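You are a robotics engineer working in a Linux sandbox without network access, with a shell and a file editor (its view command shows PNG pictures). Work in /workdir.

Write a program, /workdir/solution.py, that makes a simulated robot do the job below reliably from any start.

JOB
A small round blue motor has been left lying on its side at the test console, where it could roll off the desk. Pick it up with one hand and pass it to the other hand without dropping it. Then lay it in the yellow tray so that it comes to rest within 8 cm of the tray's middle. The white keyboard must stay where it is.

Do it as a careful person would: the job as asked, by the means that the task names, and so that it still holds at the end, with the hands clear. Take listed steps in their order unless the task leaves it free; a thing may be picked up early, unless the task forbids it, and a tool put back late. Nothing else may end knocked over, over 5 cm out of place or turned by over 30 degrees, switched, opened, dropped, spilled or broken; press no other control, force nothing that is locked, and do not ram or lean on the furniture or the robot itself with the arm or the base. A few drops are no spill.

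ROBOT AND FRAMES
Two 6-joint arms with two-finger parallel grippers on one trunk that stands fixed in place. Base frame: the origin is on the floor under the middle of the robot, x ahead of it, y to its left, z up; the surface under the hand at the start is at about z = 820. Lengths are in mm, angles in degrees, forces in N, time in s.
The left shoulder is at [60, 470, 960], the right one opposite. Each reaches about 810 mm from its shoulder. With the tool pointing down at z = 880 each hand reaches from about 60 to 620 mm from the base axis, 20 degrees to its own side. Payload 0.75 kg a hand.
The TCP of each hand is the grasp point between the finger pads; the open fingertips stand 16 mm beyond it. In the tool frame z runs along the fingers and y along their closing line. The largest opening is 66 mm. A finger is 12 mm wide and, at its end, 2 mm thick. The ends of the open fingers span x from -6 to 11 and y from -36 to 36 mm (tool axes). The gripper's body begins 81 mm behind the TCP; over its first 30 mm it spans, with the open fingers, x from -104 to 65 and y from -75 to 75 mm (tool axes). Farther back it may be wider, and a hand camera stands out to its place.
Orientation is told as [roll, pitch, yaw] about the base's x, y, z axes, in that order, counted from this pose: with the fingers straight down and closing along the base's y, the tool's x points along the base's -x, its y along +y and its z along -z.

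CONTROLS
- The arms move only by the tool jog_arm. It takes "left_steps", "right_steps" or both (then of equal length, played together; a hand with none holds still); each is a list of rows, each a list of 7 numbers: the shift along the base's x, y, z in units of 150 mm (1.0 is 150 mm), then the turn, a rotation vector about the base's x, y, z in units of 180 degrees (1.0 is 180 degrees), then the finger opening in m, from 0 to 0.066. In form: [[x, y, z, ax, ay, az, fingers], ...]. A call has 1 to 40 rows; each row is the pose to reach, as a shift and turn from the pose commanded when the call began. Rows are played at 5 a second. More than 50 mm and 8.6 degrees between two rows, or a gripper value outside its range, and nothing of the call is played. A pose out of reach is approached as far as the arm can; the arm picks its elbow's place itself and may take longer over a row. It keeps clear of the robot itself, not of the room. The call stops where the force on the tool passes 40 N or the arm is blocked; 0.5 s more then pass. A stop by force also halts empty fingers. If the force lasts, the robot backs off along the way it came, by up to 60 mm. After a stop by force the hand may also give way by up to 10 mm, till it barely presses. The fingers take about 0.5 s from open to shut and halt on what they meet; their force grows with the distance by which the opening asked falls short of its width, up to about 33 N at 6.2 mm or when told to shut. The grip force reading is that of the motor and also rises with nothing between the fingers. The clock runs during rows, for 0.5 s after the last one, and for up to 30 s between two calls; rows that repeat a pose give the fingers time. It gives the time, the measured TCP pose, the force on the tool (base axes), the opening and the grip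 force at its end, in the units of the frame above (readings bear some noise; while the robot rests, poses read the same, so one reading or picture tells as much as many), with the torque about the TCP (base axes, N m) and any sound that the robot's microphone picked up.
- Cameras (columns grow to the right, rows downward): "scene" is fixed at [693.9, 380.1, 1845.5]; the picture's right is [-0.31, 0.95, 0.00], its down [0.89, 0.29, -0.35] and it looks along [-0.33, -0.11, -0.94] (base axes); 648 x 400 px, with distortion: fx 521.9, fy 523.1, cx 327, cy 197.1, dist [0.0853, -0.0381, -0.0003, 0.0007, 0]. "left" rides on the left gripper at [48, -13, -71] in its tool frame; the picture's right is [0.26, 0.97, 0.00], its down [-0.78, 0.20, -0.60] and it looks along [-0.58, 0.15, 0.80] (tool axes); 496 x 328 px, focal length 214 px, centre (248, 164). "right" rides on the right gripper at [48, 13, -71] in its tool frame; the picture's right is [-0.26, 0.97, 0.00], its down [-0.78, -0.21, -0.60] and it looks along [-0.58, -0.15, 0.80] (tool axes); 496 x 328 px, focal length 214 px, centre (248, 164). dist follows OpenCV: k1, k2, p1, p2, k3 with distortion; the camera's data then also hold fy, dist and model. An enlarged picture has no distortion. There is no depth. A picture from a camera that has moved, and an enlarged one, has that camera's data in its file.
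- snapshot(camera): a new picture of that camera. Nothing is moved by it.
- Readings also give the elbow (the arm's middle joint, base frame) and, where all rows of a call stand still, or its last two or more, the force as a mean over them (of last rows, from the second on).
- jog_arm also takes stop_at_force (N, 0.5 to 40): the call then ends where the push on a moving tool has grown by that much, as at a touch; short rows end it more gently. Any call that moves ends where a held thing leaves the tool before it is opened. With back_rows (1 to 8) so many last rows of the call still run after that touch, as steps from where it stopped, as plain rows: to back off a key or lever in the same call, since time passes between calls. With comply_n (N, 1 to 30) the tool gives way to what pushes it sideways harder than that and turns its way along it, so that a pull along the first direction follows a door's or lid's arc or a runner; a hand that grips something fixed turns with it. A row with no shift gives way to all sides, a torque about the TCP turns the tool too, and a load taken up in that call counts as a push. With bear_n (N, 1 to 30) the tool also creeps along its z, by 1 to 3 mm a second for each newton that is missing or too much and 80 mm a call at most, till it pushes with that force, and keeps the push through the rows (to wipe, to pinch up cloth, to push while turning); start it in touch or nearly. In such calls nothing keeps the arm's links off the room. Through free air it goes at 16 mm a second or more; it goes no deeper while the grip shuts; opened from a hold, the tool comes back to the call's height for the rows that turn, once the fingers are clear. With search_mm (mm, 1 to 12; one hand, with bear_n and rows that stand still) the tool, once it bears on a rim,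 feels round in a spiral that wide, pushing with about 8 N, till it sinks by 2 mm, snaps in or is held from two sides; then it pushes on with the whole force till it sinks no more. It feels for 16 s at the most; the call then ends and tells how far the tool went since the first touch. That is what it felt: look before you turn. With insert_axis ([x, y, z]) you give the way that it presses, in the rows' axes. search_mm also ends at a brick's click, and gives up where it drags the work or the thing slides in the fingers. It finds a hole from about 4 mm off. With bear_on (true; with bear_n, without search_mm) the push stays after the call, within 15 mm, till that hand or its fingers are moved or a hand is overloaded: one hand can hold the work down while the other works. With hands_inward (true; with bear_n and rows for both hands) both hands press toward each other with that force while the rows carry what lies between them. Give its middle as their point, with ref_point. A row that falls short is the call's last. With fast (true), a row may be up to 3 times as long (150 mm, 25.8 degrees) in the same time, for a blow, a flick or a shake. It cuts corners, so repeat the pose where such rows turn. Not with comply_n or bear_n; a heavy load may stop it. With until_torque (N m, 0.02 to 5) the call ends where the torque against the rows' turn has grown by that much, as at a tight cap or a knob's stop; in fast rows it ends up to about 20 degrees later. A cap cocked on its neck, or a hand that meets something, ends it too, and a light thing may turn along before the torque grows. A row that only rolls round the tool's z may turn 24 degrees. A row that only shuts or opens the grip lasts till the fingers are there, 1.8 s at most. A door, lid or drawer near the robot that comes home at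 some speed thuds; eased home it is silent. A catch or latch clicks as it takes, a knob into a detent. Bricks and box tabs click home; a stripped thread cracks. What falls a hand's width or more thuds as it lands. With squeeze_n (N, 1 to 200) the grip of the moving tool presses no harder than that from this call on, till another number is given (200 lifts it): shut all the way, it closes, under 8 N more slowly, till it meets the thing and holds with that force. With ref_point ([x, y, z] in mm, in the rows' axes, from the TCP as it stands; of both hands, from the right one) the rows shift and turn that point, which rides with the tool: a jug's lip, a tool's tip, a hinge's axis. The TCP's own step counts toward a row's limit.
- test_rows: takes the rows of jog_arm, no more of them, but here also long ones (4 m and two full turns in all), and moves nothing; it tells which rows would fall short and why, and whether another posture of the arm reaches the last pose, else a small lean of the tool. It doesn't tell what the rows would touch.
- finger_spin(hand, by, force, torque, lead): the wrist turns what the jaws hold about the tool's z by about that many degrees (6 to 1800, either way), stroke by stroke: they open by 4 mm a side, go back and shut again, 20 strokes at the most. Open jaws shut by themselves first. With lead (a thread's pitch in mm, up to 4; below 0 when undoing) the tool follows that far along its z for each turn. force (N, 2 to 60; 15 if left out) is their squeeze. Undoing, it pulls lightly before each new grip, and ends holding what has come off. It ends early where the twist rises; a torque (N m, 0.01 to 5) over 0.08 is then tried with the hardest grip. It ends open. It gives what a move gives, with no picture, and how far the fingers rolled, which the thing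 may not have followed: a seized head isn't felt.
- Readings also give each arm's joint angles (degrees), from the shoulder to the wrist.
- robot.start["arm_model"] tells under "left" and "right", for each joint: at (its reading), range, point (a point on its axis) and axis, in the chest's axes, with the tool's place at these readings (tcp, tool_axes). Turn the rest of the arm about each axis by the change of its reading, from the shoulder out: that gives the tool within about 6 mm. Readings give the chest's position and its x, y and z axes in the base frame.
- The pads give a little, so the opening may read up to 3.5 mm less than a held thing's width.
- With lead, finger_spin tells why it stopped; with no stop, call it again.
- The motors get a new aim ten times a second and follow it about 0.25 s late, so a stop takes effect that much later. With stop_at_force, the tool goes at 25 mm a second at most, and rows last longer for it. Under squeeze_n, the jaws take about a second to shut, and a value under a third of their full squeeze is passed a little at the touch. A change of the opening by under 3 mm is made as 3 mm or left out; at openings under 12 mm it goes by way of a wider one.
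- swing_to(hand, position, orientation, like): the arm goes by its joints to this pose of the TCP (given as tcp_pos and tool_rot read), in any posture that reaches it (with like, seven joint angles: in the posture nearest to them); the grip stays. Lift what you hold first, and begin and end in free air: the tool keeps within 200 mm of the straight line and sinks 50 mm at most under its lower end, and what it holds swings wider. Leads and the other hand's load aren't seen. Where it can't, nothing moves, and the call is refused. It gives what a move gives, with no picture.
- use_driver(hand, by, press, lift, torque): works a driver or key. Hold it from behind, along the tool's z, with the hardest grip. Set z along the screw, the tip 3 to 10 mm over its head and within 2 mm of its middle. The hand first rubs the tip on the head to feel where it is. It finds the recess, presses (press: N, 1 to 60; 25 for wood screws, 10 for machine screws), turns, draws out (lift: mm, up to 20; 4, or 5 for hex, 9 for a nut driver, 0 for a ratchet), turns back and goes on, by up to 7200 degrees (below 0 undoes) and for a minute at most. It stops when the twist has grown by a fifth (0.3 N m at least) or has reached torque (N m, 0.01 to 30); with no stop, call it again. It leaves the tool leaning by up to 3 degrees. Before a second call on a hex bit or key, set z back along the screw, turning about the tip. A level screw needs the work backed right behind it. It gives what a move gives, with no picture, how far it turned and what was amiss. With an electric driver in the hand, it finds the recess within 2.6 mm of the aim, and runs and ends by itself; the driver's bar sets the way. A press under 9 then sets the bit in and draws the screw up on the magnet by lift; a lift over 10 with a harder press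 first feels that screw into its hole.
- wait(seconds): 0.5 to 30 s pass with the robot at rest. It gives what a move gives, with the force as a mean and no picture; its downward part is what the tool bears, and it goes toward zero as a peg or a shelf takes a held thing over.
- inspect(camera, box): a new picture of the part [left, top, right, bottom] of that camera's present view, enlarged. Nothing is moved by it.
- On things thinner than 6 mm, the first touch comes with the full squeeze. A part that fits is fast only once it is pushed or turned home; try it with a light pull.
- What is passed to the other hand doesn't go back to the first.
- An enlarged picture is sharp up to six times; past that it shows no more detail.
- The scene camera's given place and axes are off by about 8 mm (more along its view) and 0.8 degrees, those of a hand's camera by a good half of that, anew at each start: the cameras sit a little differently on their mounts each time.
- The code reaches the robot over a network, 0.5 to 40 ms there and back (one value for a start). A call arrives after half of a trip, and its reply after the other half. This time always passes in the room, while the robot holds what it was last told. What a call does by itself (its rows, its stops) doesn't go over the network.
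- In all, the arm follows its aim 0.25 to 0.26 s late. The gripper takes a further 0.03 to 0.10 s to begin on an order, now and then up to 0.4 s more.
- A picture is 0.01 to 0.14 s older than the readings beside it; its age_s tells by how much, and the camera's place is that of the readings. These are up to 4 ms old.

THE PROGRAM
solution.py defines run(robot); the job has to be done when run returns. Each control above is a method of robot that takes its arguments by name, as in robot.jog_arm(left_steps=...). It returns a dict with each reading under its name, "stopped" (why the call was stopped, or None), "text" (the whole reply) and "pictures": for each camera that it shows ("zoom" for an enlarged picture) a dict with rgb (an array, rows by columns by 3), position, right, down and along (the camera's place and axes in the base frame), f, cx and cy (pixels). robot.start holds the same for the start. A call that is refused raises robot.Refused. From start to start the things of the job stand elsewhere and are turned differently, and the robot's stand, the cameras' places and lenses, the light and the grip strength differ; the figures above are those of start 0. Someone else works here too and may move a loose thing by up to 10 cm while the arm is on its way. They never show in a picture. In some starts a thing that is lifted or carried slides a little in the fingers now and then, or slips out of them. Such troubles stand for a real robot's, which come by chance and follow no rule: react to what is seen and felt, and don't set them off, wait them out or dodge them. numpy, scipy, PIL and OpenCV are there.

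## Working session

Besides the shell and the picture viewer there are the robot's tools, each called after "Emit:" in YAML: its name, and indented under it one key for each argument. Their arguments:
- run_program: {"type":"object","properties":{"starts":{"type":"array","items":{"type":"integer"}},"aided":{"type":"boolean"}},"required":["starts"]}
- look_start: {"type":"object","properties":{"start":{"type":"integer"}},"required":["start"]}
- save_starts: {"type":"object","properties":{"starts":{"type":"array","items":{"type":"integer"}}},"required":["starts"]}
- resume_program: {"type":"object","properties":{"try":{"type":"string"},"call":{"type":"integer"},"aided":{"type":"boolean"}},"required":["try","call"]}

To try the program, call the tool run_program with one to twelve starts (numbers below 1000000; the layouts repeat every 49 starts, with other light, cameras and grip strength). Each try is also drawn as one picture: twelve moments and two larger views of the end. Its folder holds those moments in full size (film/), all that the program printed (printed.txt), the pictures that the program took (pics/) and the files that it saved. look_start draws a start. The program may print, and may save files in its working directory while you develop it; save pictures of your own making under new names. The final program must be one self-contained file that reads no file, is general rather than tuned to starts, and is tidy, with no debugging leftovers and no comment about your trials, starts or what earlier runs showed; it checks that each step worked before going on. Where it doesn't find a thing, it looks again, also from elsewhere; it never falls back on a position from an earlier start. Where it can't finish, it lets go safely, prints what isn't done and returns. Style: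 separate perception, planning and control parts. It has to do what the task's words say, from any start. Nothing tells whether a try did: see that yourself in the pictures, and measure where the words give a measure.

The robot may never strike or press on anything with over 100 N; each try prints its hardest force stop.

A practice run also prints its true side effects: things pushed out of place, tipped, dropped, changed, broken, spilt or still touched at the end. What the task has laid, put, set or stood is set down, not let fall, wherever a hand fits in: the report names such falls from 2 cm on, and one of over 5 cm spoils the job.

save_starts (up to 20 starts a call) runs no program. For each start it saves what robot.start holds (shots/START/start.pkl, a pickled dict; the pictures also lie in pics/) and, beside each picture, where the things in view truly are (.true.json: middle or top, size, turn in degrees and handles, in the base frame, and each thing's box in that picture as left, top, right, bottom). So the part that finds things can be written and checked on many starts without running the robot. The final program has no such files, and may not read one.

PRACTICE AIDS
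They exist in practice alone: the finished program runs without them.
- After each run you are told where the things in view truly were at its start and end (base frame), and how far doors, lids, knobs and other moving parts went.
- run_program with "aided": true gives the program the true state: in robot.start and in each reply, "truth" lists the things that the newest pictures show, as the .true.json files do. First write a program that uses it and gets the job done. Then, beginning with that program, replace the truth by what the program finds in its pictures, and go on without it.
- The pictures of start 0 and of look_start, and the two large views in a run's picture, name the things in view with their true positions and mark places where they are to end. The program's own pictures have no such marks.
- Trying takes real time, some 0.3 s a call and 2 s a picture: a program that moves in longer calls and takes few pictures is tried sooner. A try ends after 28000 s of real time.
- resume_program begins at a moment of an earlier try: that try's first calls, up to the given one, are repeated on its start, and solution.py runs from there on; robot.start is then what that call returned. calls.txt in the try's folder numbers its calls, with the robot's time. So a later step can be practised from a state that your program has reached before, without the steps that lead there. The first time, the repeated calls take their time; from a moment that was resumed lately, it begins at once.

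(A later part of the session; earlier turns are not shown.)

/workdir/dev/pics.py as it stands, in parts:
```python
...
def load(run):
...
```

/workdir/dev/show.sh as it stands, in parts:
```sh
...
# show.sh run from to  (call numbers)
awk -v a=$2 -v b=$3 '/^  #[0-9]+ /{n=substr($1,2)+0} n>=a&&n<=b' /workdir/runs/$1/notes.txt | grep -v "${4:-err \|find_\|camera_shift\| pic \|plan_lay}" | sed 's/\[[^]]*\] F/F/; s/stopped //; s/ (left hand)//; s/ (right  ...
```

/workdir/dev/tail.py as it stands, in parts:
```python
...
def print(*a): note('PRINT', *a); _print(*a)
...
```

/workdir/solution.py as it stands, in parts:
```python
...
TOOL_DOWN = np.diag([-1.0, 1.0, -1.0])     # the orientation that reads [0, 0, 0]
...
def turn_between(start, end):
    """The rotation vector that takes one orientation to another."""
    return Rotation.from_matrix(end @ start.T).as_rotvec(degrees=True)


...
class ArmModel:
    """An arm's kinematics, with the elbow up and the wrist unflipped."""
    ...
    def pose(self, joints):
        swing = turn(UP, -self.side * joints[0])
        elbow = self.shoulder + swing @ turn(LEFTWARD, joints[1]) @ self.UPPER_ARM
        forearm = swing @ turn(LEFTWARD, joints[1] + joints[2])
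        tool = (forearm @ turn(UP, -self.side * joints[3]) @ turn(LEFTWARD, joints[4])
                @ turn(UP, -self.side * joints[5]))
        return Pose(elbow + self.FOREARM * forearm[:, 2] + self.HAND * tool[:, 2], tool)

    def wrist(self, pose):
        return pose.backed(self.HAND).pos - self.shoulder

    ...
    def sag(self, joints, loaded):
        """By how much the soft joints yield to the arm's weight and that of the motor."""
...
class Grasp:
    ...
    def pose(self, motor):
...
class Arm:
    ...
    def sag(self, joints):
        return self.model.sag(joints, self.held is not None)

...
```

```bash
cd /workdir; cat > dev/exph.py <<'E'

class X:
    def __init__(s, robot, hand):
        s.r, s.h = robot, hand; s.rep = robot.start; s.out = open('notes.txt', 'w')
        s.m = ArmModel([60, 470 if hand == 'left' else -470, 960]); s.grip = 0.0; s.cmd = None
    @property
    def q(s): return np.array(s.rep[s.h + '_joint angles'])[[0, 1, 3, 4, 5, 6]]
    def tau(s):
        q = s.q; m = s.m; p = m.pose(q); F = np.array(s.rep[s.h + '_ft_force']); res = []
        for j in (1, 2):
            d = np.zeros(6); d[j] = 0.01
            res.append(F @ (m.wrist(m.pose(q + d)) - m.wrist(p)) / 1000 / np.radians(0.01))
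        z = np.sin(np.radians(q[2] - 11.2) / 2); k = (z * z + 0.035) / (z * z)
        n = np.array([-0.5, 1]) / np.hypot(0.5, 1); res = np.array(res)
        return res + (k - 1) * n * (n @ res)
    def show(s, tag):
        q = s.q; t = s.tau()
        s.out.write(f"{tag} c {s.cmd[1]:.1f} {s.cmd[2]:.1f} q {q[1]:.1f} {q[2]:.1f} d {q[1]-s.cmd[1]:.1f} {q[2]-s.cmd[2]:.1f} z{s.rep[s.h+'_tcp_pos'][2]:.0f} F{np.linalg.norm(s.rep[s.h+'_ft_force']):.0f} t {t[0]:.1f} {t[1]:.1f} {(s.rep['stopped'] or '')[:18]}\n"); s.out.flush()
    def swing(s, q, tag='swing'):
        p = s.m.pose(q); rpy = Rotation.from_matrix(p.rot @ TOOL_DOWN.T).as_euler('xyz', degrees=True)
        s.rep = s.r.swing_to(hand=s.h, position=p.pos.tolist(), orientation=rpy.tolist(), like=np.insert(q, 2, 0).tolist()); s.cmd = np.array(q); s.show(tag)
    def sync(s): s.swing(s.q - s.m.sag(s.q, True), ' sync')
    def rows(s, ds, tag, **kw):
        o = s.m.pose(s.cmd); qs = [s.cmd + [0, a, b, 0, -(a + b) * 0.8, 0] for a, b in ds]
        rows = [[*((p.pos - o.pos) / 150).tolist(), *(turn_between(o.rot, p.rot) / 180).tolist(), s.grip] for p in map(s.m.pose, qs)]
        s.rep = s.r.jog_arm(**{s.h + '_steps': rows}, **kw); s.cmd = qs[-1]; s.show(tag)
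        if s.rep['stopped']: s.sync(); return False
        return True
    def ramp(s, a, b, n, tag, **kw): return s.rows([(a * (k + 1) / n, b * (k + 1) / n) for k in range(n)], tag, **kw)
E
cat > dev/exp4.py <<'E'

def run(robot):
    x = X(robot, 'left'); x.sync()
    for _ in range(16):
        if not x.ramp(-0.5, -0.8, 1, 'up'): break
    for _ in range(3): x.ramp(0, 0, 5, 'hold')
    x.sync()
    x.ramp(0, 10, 5, 'e+')
    for _ in range(3): x.ramp(-2, -3, 3, 'up3')
    x.sync()
    x.ramp(0, 10, 5, 'e+')
    x.ramp(-8, -10, 7, 'up7')
    x.ramp(0, 0, 5, 'hold')
    x.sync()
E
cat src/[0-4]_*.py dev/exph.py dev/exp4.py > solution.py; sed -n 17,21p runs/017_start7/calls.txt
```

```text
17 30.2 s jog_arm
18 31.4 s jog_arm
19 32.1 s jog_arm
20 33.1 s swing_to
21 34.2 s swing_to
```

Emit:
resume_program:
  try: "017_start7"
  call: 19
  aided: true

```text
start 7: the program ran to its end; ended at 56 s after 22 calls; force stops 1, the hardest at 40 N; side effects: motor is still touched; picture: runs/018_start7/film.png
truly, at the start (base frame, mm): small motor middle [669.0, 261.0, 863.0], turned -90.0 degrees; hold tray middle [603.0, 36.0, 840.0], turned -167.0 degrees; keyboard middle [690.0, 407.0, 833.0], turned -94.0 degrees; blue pliers handle middle [531.0, -250.0, 828.0], turned to 0.0 degrees (shut 0.0, open 16.0); crimping pliers middle [553.0, -226.0, 828.0], turned 82.0 degrees; mouse middle [530.0, 697.0, 836.0], turned -90.0 degrees
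truly, at the end (base frame, mm): small motor middle [623.0, 270.0, 996.0], turned -98.0 degrees; hold tray middle [603.0, 36.0, 840.0], turned -167.0 degrees; keyboard middle [690.0, 407.0, 833.0], turned -94.0 degrees; enter key middle [668.0, 350.0, 841.0], slid to -0.0 (shut 0.0, open 4.0); blue pliers handle middle [531.0, -250.0, 828.0], turned to 0.0 degrees (shut 0.0, open 16.0); crimping pliers middle [553.0, -226.0, 828.0], turned 82.0 degrees; start button middle [965.0, 455.0, 896.0], slid to -0.0 (shut 0.0, open 4.0); faster button middle [965.0, 510.0, 896.0], slid to -0.0 (shut 0.0, open 4.0); mouse middle [530.0, 697.0, 836.0], turned -90.0 degrees; slower button middle [965.0, 565.0, 896.0], slid to -0.0 (shut 0.0, open 4.0)
truly, parts that move: blue pliers handle turns from 0 (shut) to 16 (open) degrees: 0 at the start, 0 to 0 on the way, 0 at the end; enter key slides from 0 (shut) to 4 (open) mm: -0 at the start, -0 to -0 on the way, -0 at the end; start button slides from 0 (shut) to 4 (open) mm: -0 at the start, -0 to -0 on the way, -0 at the end; faster button slides from 0 (shut) to 4 (open) mm: -0 at the start, -0 to -0 on the way, -0 at the end; slower button slides from 0 (shut) to 4 (open) mm: -0 at the start, -0 to -0 on the way, -0 at the end; console enable switch turns from 0 (shut) to 90 (open) degrees: 90 at the start, 90 to 90 on the way, 90 at the end
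```

```bash
cd /workdir; cat runs/018_start7/notes.txt
```

```text
 sync c 54.2 39.4 q 56.3 39.9 d 2.1 0.5 z871 F1 t -0.1 -0.1 
up c 53.7 38.6 q 56.3 39.9 d 2.6 1.3 z871 F12 t 3.0 0.3 
up c 53.2 37.8 q 56.2 38.8 d 3.0 1.0 z876 F12 t 5.6 1.9 
up c 52.7 37.0 q 56.2 38.0 d 3.5 1.0 z881 F38 t 7.6 -0.5 
up c 52.2 36.2 q 55.8 38.2 d 3.6 2.0 z883 F13 t 7.7 3.5 
up c 51.7 35.4 q 55.3 37.3 d 3.6 1.9 z894 F14 t 7.9 3.7 
up c 51.2 34.6 q 55.1 35.2 d 3.9 0.6 z907 F15 t 7.8 2.9 
up c 50.7 33.8 q 55.0 34.7 d 4.3 0.9 z911 F31 t -1.1 3.0 stopped in row 1 (
 sync c 52.9 34.2 q 55.0 34.8 d 2.1 0.6 z910 F7 t 3.1 0.9 
hold c 52.9 34.2 q 55.0 34.8 d 2.1 0.6 z910 F6 t 2.5 0.8 
hold c 52.9 34.2 q 55.0 34.8 d 2.1 0.6 z910 F7 t 3.1 1.1 
hold c 52.9 34.2 q 55.0 34.8 d 2.1 0.6 z910 F5 t 2.8 1.1 
 sync c 52.9 34.3 q 55.0 34.9 d 2.1 0.6 z909 F8 t 2.5 0.4 
e+ c 52.9 44.3 q 54.3 43.5 d 1.4 -0.8 z870 F26 t -1.9 -4.1 
up3 c 50.9 41.3 q 54.2 42.4 d 3.3 1.1 z876 F14 t 6.4 2.1 
up3 c 48.9 38.3 q 53.3 38.7 d 4.4 0.4 z904 F13 t 7.6 3.4 
up3 c 46.9 35.3 q 51.2 35.2 d 4.3 -0.1 z944 F12 t 7.3 3.5 
 sync c 49.1 34.7 q 51.2 35.3 d 2.1 0.6 z944 F13 t 2.9 2.8 
e+ c 49.1 44.7 q 51.6 45.9 d 2.5 1.2 z882 F26 t 4.6 -1.0 
up7 c 41.1 34.7 q 45.3 34.9 d 4.2 0.2 z1003 F12 t 6.8 3.4 
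hold c 41.1 34.7 q 45.2 34.7 d 4.1 -0.0 z1005 F12 t 7.0 3.4 
 sync c 43.2 34.3 q 45.3 34.8 d 2.1 0.5 z1004 F21 t 3.2 -0.7 
```

```bash
cd /workdir; cat > dev/exp4.py <<'E'

def run(robot):
    x = X(robot, 'left'); x.sync()
    def back():
        x.sync(); x.ramp(3, 5, 3, 'back'); x.sync()
    x.ramp(-7, -9, 6, 'up6'); x.sync()
    x.ramp(0, 12, 6, 'e+'); x.sync()
    for wait in (0, 30):
        if wait: x.rep = robot.wait(seconds=wait); x.show('wait')
        x.swing(x.cmd + [0, -4, -5, 0, 0, 0], 'swing')
        for _ in range(2): x.ramp(0, 0, 3, 'hold')
        back()
        if wait: x.rep = robot.wait(seconds=wait); x.show('wait')
        x.ramp(-4, -5, 4, 'jog')
        for _ in range(2): x.ramp(0, 0, 3, 'hold')
        back()
    x.rep = robot.wait(seconds=30); x.rep = robot.wait(seconds=30)
    for _ in range(8): x.ramp(-0.6, -1.5, 1, 'step')
E
cat src/[0-4]_*.py dev/exph.py dev/exp4.py > solution.py
```

```text
(no output)
```

Emit:
resume_program:
  try: "017_start7"
  call: 19
  aided: true

```text
start 7: the program ran to its end; ended at 192 s after 45 calls; force stops 6, the hardest at 40 N; side effects: motor is still touched; picture: runs/019_start7/film.png
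truly, at the start (base frame, mm): small motor middle [669.0, 261.0, 863.0], turned -90.0 degrees; hold tray middle [603.0, 36.0, 840.0], turned -167.0 degrees; keyboard middle [690.0, 407.0, 833.0], turned -94.0 degrees; blue pliers handle middle [531.0, -250.0, 828.0], turned to 0.0 degrees (shut 0.0, open 16.0); crimping pliers middle [553.0, -226.0, 828.0], turned 82.0 degrees; mouse middle [530.0, 697.0, 836.0], turned -90.0 degrees
truly, at the end (base frame, mm): small motor middle [676.0, 271.0, 921.0], turned -94.0 degrees; hold tray middle [603.0, 36.0, 840.0], turned -167.0 degrees; keyboard middle [691.0, 407.0, 833.0], turned -94.0 degrees; enter key middle [669.0, 350.0, 841.0], slid to -0.0 (shut 0.0, open 4.0); blue pliers handle middle [531.0, -250.0, 828.0], turned to 0.0 degrees (shut 0.0, open 16.0); start button middle [965.0, 455.0, 896.0], slid to -0.0 (shut 0.0, open 4.0); crimping pliers middle [553.0, -226.0, 828.0], turned 82.0 degrees; faster button middle [965.0, 510.0, 896.0], slid to -0.0 (shut 0.0, open 4.0); slower button middle [965.0, 565.0, 896.0], slid to -0.0 (shut 0.0, open 4.0); mouse middle [530.0, 697.0, 836.0], turned -90.0 degrees; console enable switch middle [961.0, 640.0, 903.0], turned to 90.0 degrees (shut 0.0, open 90.0)
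truly, parts that move: blue pliers handle turns from 0 (shut) to 16 (open) degrees: 0 at the start, 0 to 0 on the way, 0 at the end; enter key slides from 0 (shut) to 4 (open) mm: -0 at the start, -0 to -0 on the way, -0 at the end; start button slides from 0 (shut) to 4 (open) mm: -0 at the start, -0 to -0 on the way, -0 at the end; faster button slides from 0 (shut) to 4 (open) mm: -0 at the start, -0 to -0 on the way, -0 at the end; slower button slides from 0 (shut) to 4 (open) mm: -0 at the start, -0 to -0 on the way, -0 at the end; console enable switch turns from 0 (shut) to 90 (open) degrees: 90 at the start, 90 to 90 on the way, 90 at the end
```

```bash
cd /workdir; cat runs/019_start7/notes.txt
```

```text
 sync c 54.2 39.4 q 56.3 39.9 d 2.1 0.5 z871 F1 t -0.1 -0.1 
up6 c 47.2 30.4 q 55.7 35.0 d 8.5 4.6 z901 F14 t 1.7 -0.8 stopped in row 6 (
 sync c 53.6 34.5 q 55.7 35.1 d 2.1 0.6 z900 F23 t 1.9 3.5 
 sync c 53.6 34.6 q 55.7 35.0 d 2.1 0.4 z899 F13 t 2.4 2.6 
e+ c 53.6 46.6 q 53.1 46.1 d -0.5 -0.5 z868 F25 t -8.4 -6.7 
 sync c 51.0 45.6 q 52.9 46.4 d 1.9 0.8 z869 F5 t 1.7 0.3 
swing c 47.0 40.6 q 52.4 41.6 d 5.4 1.0 z902 F26 t 11.4 3.5 
hold c 47.0 40.6 q 52.4 41.4 d 5.4 0.8 z903 F31 t -1.2 3.1 stopped in row 3 (
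 sync c 50.3 40.9 q 52.4 41.2 d 2.1 0.3 z903 F6 t 2.6 1.7 
hold c 50.3 40.9 q 52.4 41.2 d 2.1 0.3 z903 F6 t 2.4 1.7 
 sync c 50.3 40.7 q 52.4 41.2 d 2.1 0.5 z903 F12 t 2.1 2.3 
back c 53.3 45.7 q 53.9 44.5 d 0.6 -1.2 z870 F23 t -6.1 -5.4 
 sync c 51.8 44.0 q 53.8 44.6 d 2.0 0.6 z871 F5 t 1.6 0.3 
jog c 47.8 39.0 q 53.2 40.0 d 5.4 1.0 z900 F29 t 12.4 3.7 
hold c 47.8 39.0 q 53.1 39.9 d 5.3 0.9 z901 F31 t 12.1 3.3 
hold c 47.8 39.0 q 53.1 39.9 d 5.3 0.9 z902 F31 t 11.7 2.8 
 sync c 51.0 39.4 q 53.1 39.8 d 2.1 0.4 z902 F31 t -0.8 3.2 stopped (left hand
back c 54.0 44.4 q 54.7 43.4 d 0.7 -1.0 z868 F18 t -7.4 -5.1 
 sync c 52.6 42.9 q 54.6 43.4 d 2.0 0.5 z868 F7 t 1.1 -0.3 
wait c 52.6 42.9 q 54.5 43.6 d 1.9 0.7 z868 F4 t 2.0 0.8 
swing c 48.6 37.9 q 53.9 38.8 d 5.3 0.9 z904 F24 t 10.9 3.4 
hold c 48.6 37.9 q 54.0 39.0 d 5.4 1.1 z902 F13 t 1.5 -0.8 stopped in row 1 (
 sync c 51.9 38.5 q 53.9 39.0 d 2.0 0.5 z902 F11 t 2.0 2.1 
hold c 51.9 38.5 q 53.9 39.0 d 2.0 0.5 z902 F20 t 2.2 3.4 
 sync c 51.8 38.5 q 53.9 38.9 d 2.1 0.4 z902 F18 t 1.8 2.9 
back c 54.8 43.5 q 54.9 43.5 d 0.1 -0.0 z868 F14 t -4.4 -3.6 
 sync c 52.8 43.0 q 54.8 43.7 d 2.0 0.7 z868 F6 t 2.0 0.3 
wait c 52.8 43.0 q 54.6 43.9 d 1.8 0.9 z868 F4 t 1.9 0.8 
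jog c 48.8 38.0 q 54.3 38.6 d 5.5 0.6 z898 F27 t 11.9 3.7 
hold c 48.8 38.0 q 54.3 38.5 d 5.5 0.5 z899 F30 t 11.5 2.9 
hold c 48.8 38.0 q 54.2 38.4 d 5.4 0.4 z900 F35 t 11.3 2.0 
 sync c 52.1 37.9 q 54.3 38.8 d 2.2 0.9 z897 F13 t 1.1 -0.9 stopped (left hand
back c 55.1 42.9 q 56.2 41.0 d 1.1 -1.9 z866 F23 t -8.6 -6.3 
 sync c 54.1 40.5 q 56.2 40.9 d 2.1 0.4 z867 F19 t 2.0 3.1 
step c 53.5 39.0 q 55.8 39.8 d 2.3 0.8 z877 F18 t 2.6 3.4 
step c 52.9 37.5 q 55.8 39.5 d 2.9 2.0 z878 F34 t 6.7 -0.6 
step c 52.3 36.0 q 55.7 37.7 d 3.4 1.7 z889 F27 t 7.4 0.8 
step c 51.7 34.5 q 55.5 36.2 d 3.8 1.7 z899 F12 t 7.2 3.4 
step c 51.1 33.0 q 55.4 35.8 d 4.3 2.8 z901 F12 t 0.9 -0.9 stopped in row 1 (
 sync c 53.3 35.3 q 55.4 35.8 d 2.1 0.5 z901 F18 t 2.1 3.0 
step c 52.7 33.8 q 55.3 35.4 d 2.6 1.6 z903 F14 t 4.1 3.3 
step c 52.1 32.3 q 55.3 34.5 d 3.2 2.2 z909 F11 t 6.7 3.4 
step c 51.5 30.8 q 55.1 32.0 d 3.6 1.2 z924 F11 t 6.6 3.5 
```

```bash
cd /workdir; cat > dev/exp4.py <<'E'

def run(robot):
    x = X(robot, 'left'); x.sync()
    for e, n in ((14, 8), (17, 5), (20, 8)):
        x.ramp(0, e - x.cmd[2], 10, 'straighten')
        x.ramp(-9, 0, n, 'raise')
        x.ramp(1.5, 0, 1, 'ease')
        x.sync()
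        x.ramp(0, 50 - x.cmd[2], 10, 'bend')
        x.sync()
        x.ramp(0, 20 - x.cmd[2], 10, 'straighten')
        x.ramp(56 - 0.9 - x.cmd[1], 0, 8, 'lower')
        x.sync()
        x.ramp(0, 34 - x.cmd[2], 6, 'bend')
E
cat src/[0-4]_*.py dev/exph.py dev/exp4.py > solution.py; for r in 017_start7 017_start25; do echo $r; grep "#.* r n\|hop right\|PRINT\|set_down\|release r" runs/$r/notes.txt | sed 's/\[[^]]*\] F/F/; s/stopped //; s/ (right hand)//; s/(the read.*//; s/ g[0-9.]* / /; s/ t[0-9.]* r / /; s/ F\[[^]]*\]//' | awk '/w43/{f=1} f' | grep -v "n0.*at 40\|^ hop" | cut -c1-90 | tail -32; done
```

```text
017_start7
  #95 n1 [513.7,23.7,923.7] w43.7 sh42.6 el70.6 
  #96 n1 [513.9,23.9,923.9] w43.5 sh42.6 el70.6 
  #103 n19 [548.8,-9.8,915.2] w43.5 sh43.4 el60.4 
 set_down right P([589.5,25.7,852.] z[4.8,4.4,-7.5])
  #107 n0 [588.1,24.2,1209.5] w43.5 sh44.7 el21.8 
  #108 n0 [587.7,24.2,1210.8] w43.5 sh44.7 el21.6 
  #109 n0 [588.7,26.8,895.9] w43.5 sh63.5 el25.3 
  #110 n15 [590.6,28.2,856.9] w43.5 sh62.5 el35.9 
  #111 n1 [590.4,28.1,856.4] w43.5 sh62.5 el36.0 
 release right
  #112 n1 [589.1,27.5,855.3] w43.5 sh62.6 el35.8 
  #113 n1 [588.6,27.2,855.4] w47.5 sh62.6 el35.6 
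  #114 n1 [588.6,27.6,855.8] w54.5 sh62.5 el35.7 
  #116 n18 [588.4,27.,859.8] w54.5 sh61.8 el36.5 in row 4:  at 40 N 
  #117 n0 [588.7,27.2,860.3] w54.5 sh61.8 el36.6 
  #118 n17 [586.9,25.4,868.6] w54.5 sh60.1 el38.4 in row 5:  at 40 N 
  #122 n0 [599.5,36.2,1092.8] w54.5 sh49.7 el27.0 
  #123 n0 [599.4,37.3,1108.7] w54.5 sh50.1 el24.3 
  #124 n0 [567.8,9.8,911.2] w54.5 sh48.5 el53.3 
PRINT Trouble: the right hand did not get to its place.
  #125 n13 [545.6,-12.,946.3] w54.5 sh38.7 el64.9 
  #126 n1 [545.7,-12.1,946.4] w65.9 sh38.7 el64.9 
  #127 n9 [544.4,-12.9,1039.6] w65.9 sh36.1 el51.2 
  #128 n28 [328.8,-400.,1062.4] w65.9 sh-15.8 el106.3 
PRINT The motor lies 9 mm from the tray's middle.
PRINT Trouble: the motor does not rest near the tray's middle.
017_start25
  #62 n15 [595.8,30.5,886.2] w43.7 sh63.7 el27.9 in row 3:  at 40 N 
  #63 n0 [594.5,29.5,882.9] w43.7 sh63.7 el28.3 
  #64 n16 [594.6,28.1,852.8] w43.3 sh63.9 el34.0 in row 8:  at 40 N 
  #65 n0 [594.2,28.1,853.] w43.3 sh63.9 el33.9 
  #66 n1 [593.9,27.5,852.9] w43.3 sh63.9 el33.9 
 release right
  #67 n1 [594.4,27.7,852.9] w43.7 sh63.9 el34.0 
  #68 n1 [594.7,28.4,855.] w47.7 sh63.8 el33.8 
  #69 n1 [595.1,28.3,855.6] w53.6 sh63.8 el33.7 
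  #71 n19 [595.8,27.9,865.2] w53.6 sh62.6 el34.6 in row 3:  at 40 N 
  #72 n0 [596.2,28.5,866.8] w53.6 sh62.6 el34.4 
  #73 n18 [596.6,27.9,878.] w53.6 sh61.3 el35.1 in row 3:  at 40 N 
PRINT Trouble: the right hand did not get to its place.
  #78 n0 [609.5,40.7,958.4] w53.6 sh58.5 el30.2 
  #79 n1 [609.4,40.7,958.7] w65.5 sh58.4 el30.2 
  #80 n9 [607.4,38.7,978.7] w65.5 sh56.5 el30.6 in row 3:  at 40 N 
  #81 n0 [607.1,38.4,975.4] w65.5 sh56.6 el30.7 
  #82 n8 [603.3,34.9,1002.6] w65.5 sh53.9 el31.2 in row 3:  at 40 N 
  #83 n0 [603.4,34.9,1003.7] w65.5 sh53.9 el30.9 
  #84 n7 [591.5,24.1,1051.1] w65.5 sh53.2 el21.7 
  #85 n33 [587.,18.,1069.8] w65.5 sh48.4 el28.0 in row 6:  at 40 N 
  #86 n0 [587.3,18.4,1068.8] w65.5 sh48.5 el27.9 
  #87 n31 [585.3,16.4,1080.2] w65.5 sh47.3 el28.4 in row 2:  at 40 N 
  #90 n0 [581.8,13.,1106.] w65.5 sh44.9 el29.2 
  #91 n31 [579.3,10.3,1122.5] w65.5 sh42.9 el30.5 in row 3:  at 40 N 
  #93 n0 [565.9,-2.3,1195.4] w65.5 sh38.0 el28.8 
  #94 n30 [563.7,-4.3,1200.4] w65.5 sh36.6 el30.7 in row 3:  at 40 N 
  #95 n0 [472.9,-89.6,1432.7] w65.5 sh18.0 el27.1 
  #96 n0 [467.6,-95.1,1448.7] w65.5 sh17.9 el25.2 
  #97 n0 [547.6,-151.4,1161.4] w65.5 sh18.6 el56.3 
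  #98 n22 [327.4,-400.5,1064.7] w65.5 sh-16.6 el106.6 
PRINT The motor lies 20 mm from the tray's middle.
```

Emit:
resume_program:
  try: "017_start7"
  call: 19
  aided: true

```text
start 7: the program ran to its end; ended at 82 s after 34 calls; force stops 3, the hardest at 40 N; side effects: motor is still touched; picture: runs/020_start7/film.png
truly, at the start (base frame, mm): small motor middle [669.0, 261.0, 863.0], turned -90.0 degrees; hold tray middle [603.0, 36.0, 840.0], turned -167.0 degrees; keyboard middle [690.0, 407.0, 833.0], turned -94.0 degrees; blue pliers handle middle [531.0, -250.0, 828.0], turned to 0.0 degrees (shut 0.0, open 16.0); crimping pliers middle [553.0, -226.0, 828.0], turned 82.0 degrees; mouse middle [530.0, 697.0, 836.0], turned -90.0 degrees
truly, at the end (base frame, mm): small motor middle [647.0, 275.0, 869.0], turned -99.0 degrees; hold tray middle [603.0, 36.0, 840.0], turned -167.0 degrees; keyboard middle [690.0, 407.0, 833.0], turned -94.0 degrees; enter key middle [668.0, 350.0, 841.0], slid to -0.0 (shut 0.0, open 4.0); blue pliers handle middle [531.0, -250.0, 828.0], turned to 0.0 degrees (shut 0.0, open 16.0); crimping pliers middle [553.0, -226.0, 828.0], turned 82.0 degrees; start button middle [965.0, 455.0, 896.0], slid to -0.0 (shut 0.0, open 4.0); faster button middle [965.0, 510.0, 896.0], slid to -0.0 (shut 0.0, open 4.0); slower button middle [965.0, 565.0, 896.0], slid to -0.0 (shut 0.0, open 4.0); mouse middle [530.0, 697.0, 836.0], turned -90.0 degrees
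truly, parts that move: blue pliers handle turns from 0 (shut) to 16 (open) degrees: 0 at the start, 0 to 0 on the way, 0 at the end; enter key slides from 0 (shut) to 4 (open) mm: -0 at the start, -0 to -0 on the way, -0 at the end; start button slides from 0 (shut) to 4 (open) mm: -0 at the start, -0 to -0 on the way, -0 at the end; faster button slides from 0 (shut) to 4 (open) mm: -0 at the start, -0 to -0 on the way, -0 at the end; slower button slides from 0 (shut) to 4 (open) mm: -0 at the start, -0 to -0 on the way, -0 at the end
```

```bash
cd /workdir; cat $(ls -d runs/02*_start7 | tail -1)/notes.txt
```

```text
 sync c 54.2 39.4 q 56.3 39.9 d 2.1 0.5 z871 F1 t -0.1 -0.1 
straighten c 54.2 14.0 q 56.0 14.4 d 1.8 0.4 z1010 F7 t 1.2 2.4 
raise c 45.2 14.0 q 53.6 22.2 d 8.4 8.2 z990 F17 t 3.9 -0.3 stopped in row 6 (
 sync c 51.5 21.8 q 53.4 21.3 d 1.9 -0.5 z997 F24 t -1.1 2.9 
ease c 53.0 21.8 q 53.8 23.4 d 0.8 1.6 z982 F6 t 0.2 -0.7 
 sync c 51.7 22.9 q 54.3 23.9 d 2.6 1.0 z974 F11 t 4.5 1.1 
bend c 51.7 50.0 q 55.0 35.2 d 3.3 -14.8 z906 F7 t 2.1 1.7 stopped in row 6 (
 sync c 52.9 34.7 q 55.0 35.2 d 2.1 0.5 z906 F8 t 2.2 1.9 
 sync c 52.9 34.7 q 55.0 35.2 d 2.1 0.5 z906 F8 t 1.8 1.7 
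straighten c 52.9 20.0 q 54.5 19.2 d 1.6 -0.8 z994 F24 t -2.3 2.9 
lower c 55.1 20.0 q 56.3 21.5 d 1.2 1.5 z964 F11 t 1.6 -0.8 
 sync c 54.2 21.1 q 55.9 20.2 d 1.7 -0.9 z975 F25 t -2.5 2.7 
bend c 54.2 34.0 q 57.0 31.8 d 2.8 -2.2 z901 F22 t 1.7 3.3 stopped in row 5 (
 sync c 54.9 31.4 q 57.1 31.9 d 2.2 0.5 z899 F23 t 3.4 -0.8 
straighten c 54.9 17.0 q 56.4 16.6 d 1.5 -0.4 z987 F17 t -2.2 3.0 
raise c 45.9 17.0 q 48.1 19.6 d 2.2 2.6 z1051 F10 t 5.8 2.2 
ease c 47.4 17.0 q 48.6 16.8 d 1.2 -0.2 z1061 F18 t -2.5 3.0 
 sync c 46.6 16.4 q 48.9 15.9 d 2.3 -0.5 z1062 F6 t 2.8 -0.2 
bend c 46.6 50.0 q 50.3 49.6 d 3.7 -0.4 z873 F33 t 5.4 -1.5 
 sync c 48.3 49.2 q 50.2 49.8 d 1.9 0.6 z872 F4 t 2.3 0.9 
straighten c 48.3 20.0 q 48.6 22.2 d 0.3 2.2 z1034 F23 t -1.5 2.4 
lower c 55.1 20.0 q 56.1 20.5 d 1.0 0.5 z969 F25 t -1.8 3.0 
 sync c 54.0 20.1 q 56.1 20.9 d 2.1 0.8 z966 F16 t 1.6 3.0 
bend c 54.0 34.0 q 57.6 34.4 d 3.6 0.4 z879 F38 t 7.3 -0.6 
straighten c 54.0 20.0 q 56.4 23.6 d 2.4 3.6 z948 F11 t 6.5 3.3 
raise c 45.0 20.0 q 50.1 18.5 d 5.1 -1.5 z1036 F11 t 6.8 2.9 
ease c 46.5 20.0 q 49.6 17.7 d 3.1 -2.3 z1044 F11 t 0.6 2.5 
 sync c 47.6 17.3 q 49.6 16.8 d 2.0 -0.5 z1049 F4 t 1.4 -0.2 
bend c 47.6 50.0 q 50.0 50.5 d 2.4 0.5 z870 F30 t 4.0 -1.9 
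 sync c 48.0 50.1 q 49.9 50.7 d 1.9 0.6 z870 F11 t 1.7 -0.6 
straighten c 48.0 20.0 q 49.4 19.5 d 1.4 -0.5 z1038 F23 t -2.1 2.9 
lower c 55.1 20.0 q 57.0 18.8 d 1.9 -1.2 z966 F21 t -2.3 2.7 
 sync c 54.9 18.4 q 57.0 18.5 d 2.1 0.1 z969 F16 t 0.3 3.0 
bend c 54.9 34.0 q 58.1 33.5 d 3.2 -0.5 z878 F23 t 4.4 -0.3 
```

View /workdir/runs/017_start2/film.png

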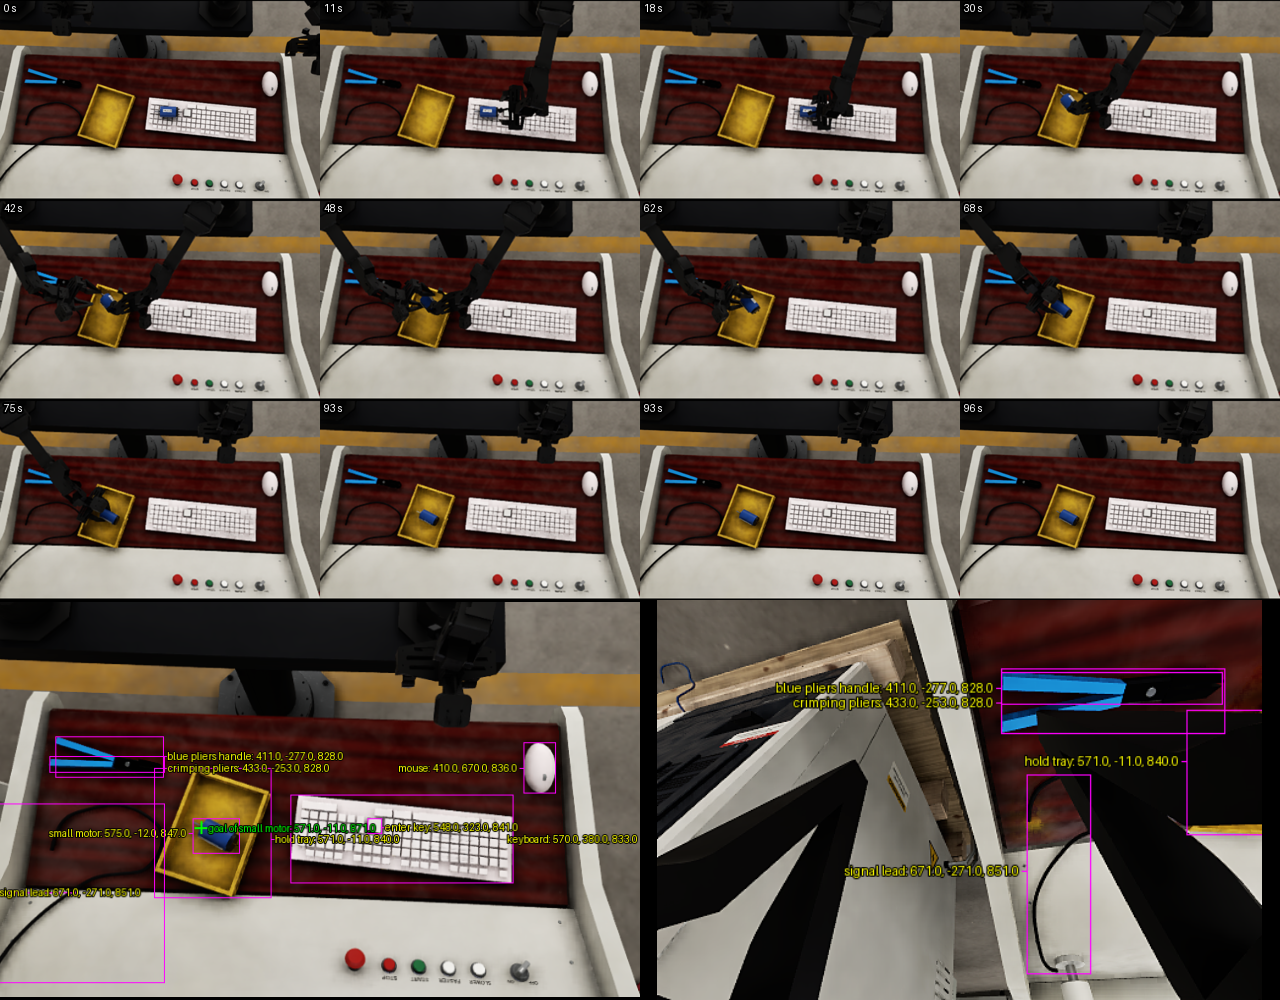

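```bash
cd /workdir; python3 - <<'E'
import pickle,json,glob,collections
import numpy as np
d=pickle.load(open('shots/0/start.pkl','rb'))
print([j for j in d['arm_model']['left']['range']])
R=collections.defaultdict(list)
for s in range(39):
    for f in glob.glob(f'shots/{s}/pics/*.true.json'):
        for t in json.load(open(f))['things']:
            if 'centre' in t: R[t['name']].append([*t['centre'],*(t.get('size') or [0,0,0])])
for k,v in R.items():
    v=np.array(v,float); print(k,len(v),v[:,:3].min(0),v[:,:3].max(0),v[0,3:])
E
```

```text
[[-175.0, 175.0], [-104.0, 70.0], [0.0, 0.0], [2.0, 178.0], [-175.0, 175.0], [-105.0, 126.0], [-175.0, 175.0]]
small motor 117 [538. 165. 863.] [715. 284. 863.] [98. 43. 44.]
hold tray 117 [445. -74. 840.] [639.  80. 840.] [220. 160.  40.]
keyboard 117 [559. 311. 833.] [736. 430. 833.] [450. 136.  25.]
mouse 108 [399. 601. 836.] [576. 720. 836.] [ 62. 108.  32.]
crimping pliers 117 [ 422. -322.  828.] [ 599. -203.  828.] [235.  48.  17.]
blue pliers handle 117 [ 400. -346.  828.] [ 577. -227.  828.] [0. 0. 0.]
signal lead 24 [ 671. -321.  851.] [ 771. -221.  851.] [0. 0. 0.]
enter key 6 [549. 323. 841.] [599. 373. 841.] [0. 0. 0.]
```

```bash
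cd /workdir; for r in 017_start7 017_start35 017_start2; do echo $r; grep -B12 -m1 "PRINT The motor lies" runs/$r/notes.txt | grep "pic\|find_lying\|find_tray" | cut -c1-150; done
```

```text
017_start7
  #129 pic s scene small [591.,30.,847.] y-131.0 t90 hold  [601.,35.,840.] y-167.0 t0
  find_tray -> B([593.2,43.4,820.] yaw13.4 up[0.,0.])
  find_lying_motor -> M([591.9,45.9,854.3] yaw-111.5 tilt-0.2)
  #131 pic s scene small [591.,30.,847.] y-131.0 t90 hold  [601.,35.,840.] y-167.0 t0
  find_tray -> B([593.4,43.5,820.] yaw13.3 up[0.,0.])
  find_lying_motor -> M([597.1,42.5,854.4] yaw-127.0 tilt-0.2)
017_start35
  #67 pic s scene small [560.,-1.,847.] y-115.0 t90 hold  [553.,-4.,840.] y-69.0 t0
  find_tray -> B([563.7,18.2,820.] yaw109.6 up[0.,0.])
  find_lying_motor -> M([572.8,33.5,854.9] yaw-114.9 tilt0.0)
  #69 pic s scene small [560.,-1.,847.] y-115.0 t90 hold  [553.,-4.,840.] y-69.0 t0
  find_tray -> B([563.8,18.1,820.] yaw109.7 up[0.,0.])
  find_lying_motor -> M([578.,31.,854.9] yaw-99.5 tilt-0.0)
017_start2
  #55 pic s scene small [575.,-12.,847.] y-115.0 t90 hold  [571.,-11.,840.] y-16.0 t0
  find_tray -> B([573.9,13.4,820.] yaw-16.3 up[0.,0.])
  find_lying_motor -> M([584.,21.9,854.8] yaw-115.5 tilt0.0)
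  #57 pic s scene small [575.,-12.,847.] y-115.0 t90 hold  [571.,-11.,840.] y-16.0 t0
  find_tray -> B([573.8,13.5,820.] yaw-16.3 up[0.,0.])
  find_lying_motor -> M([583.9,22.,854.8] yaw-115.5 tilt0.0)
```

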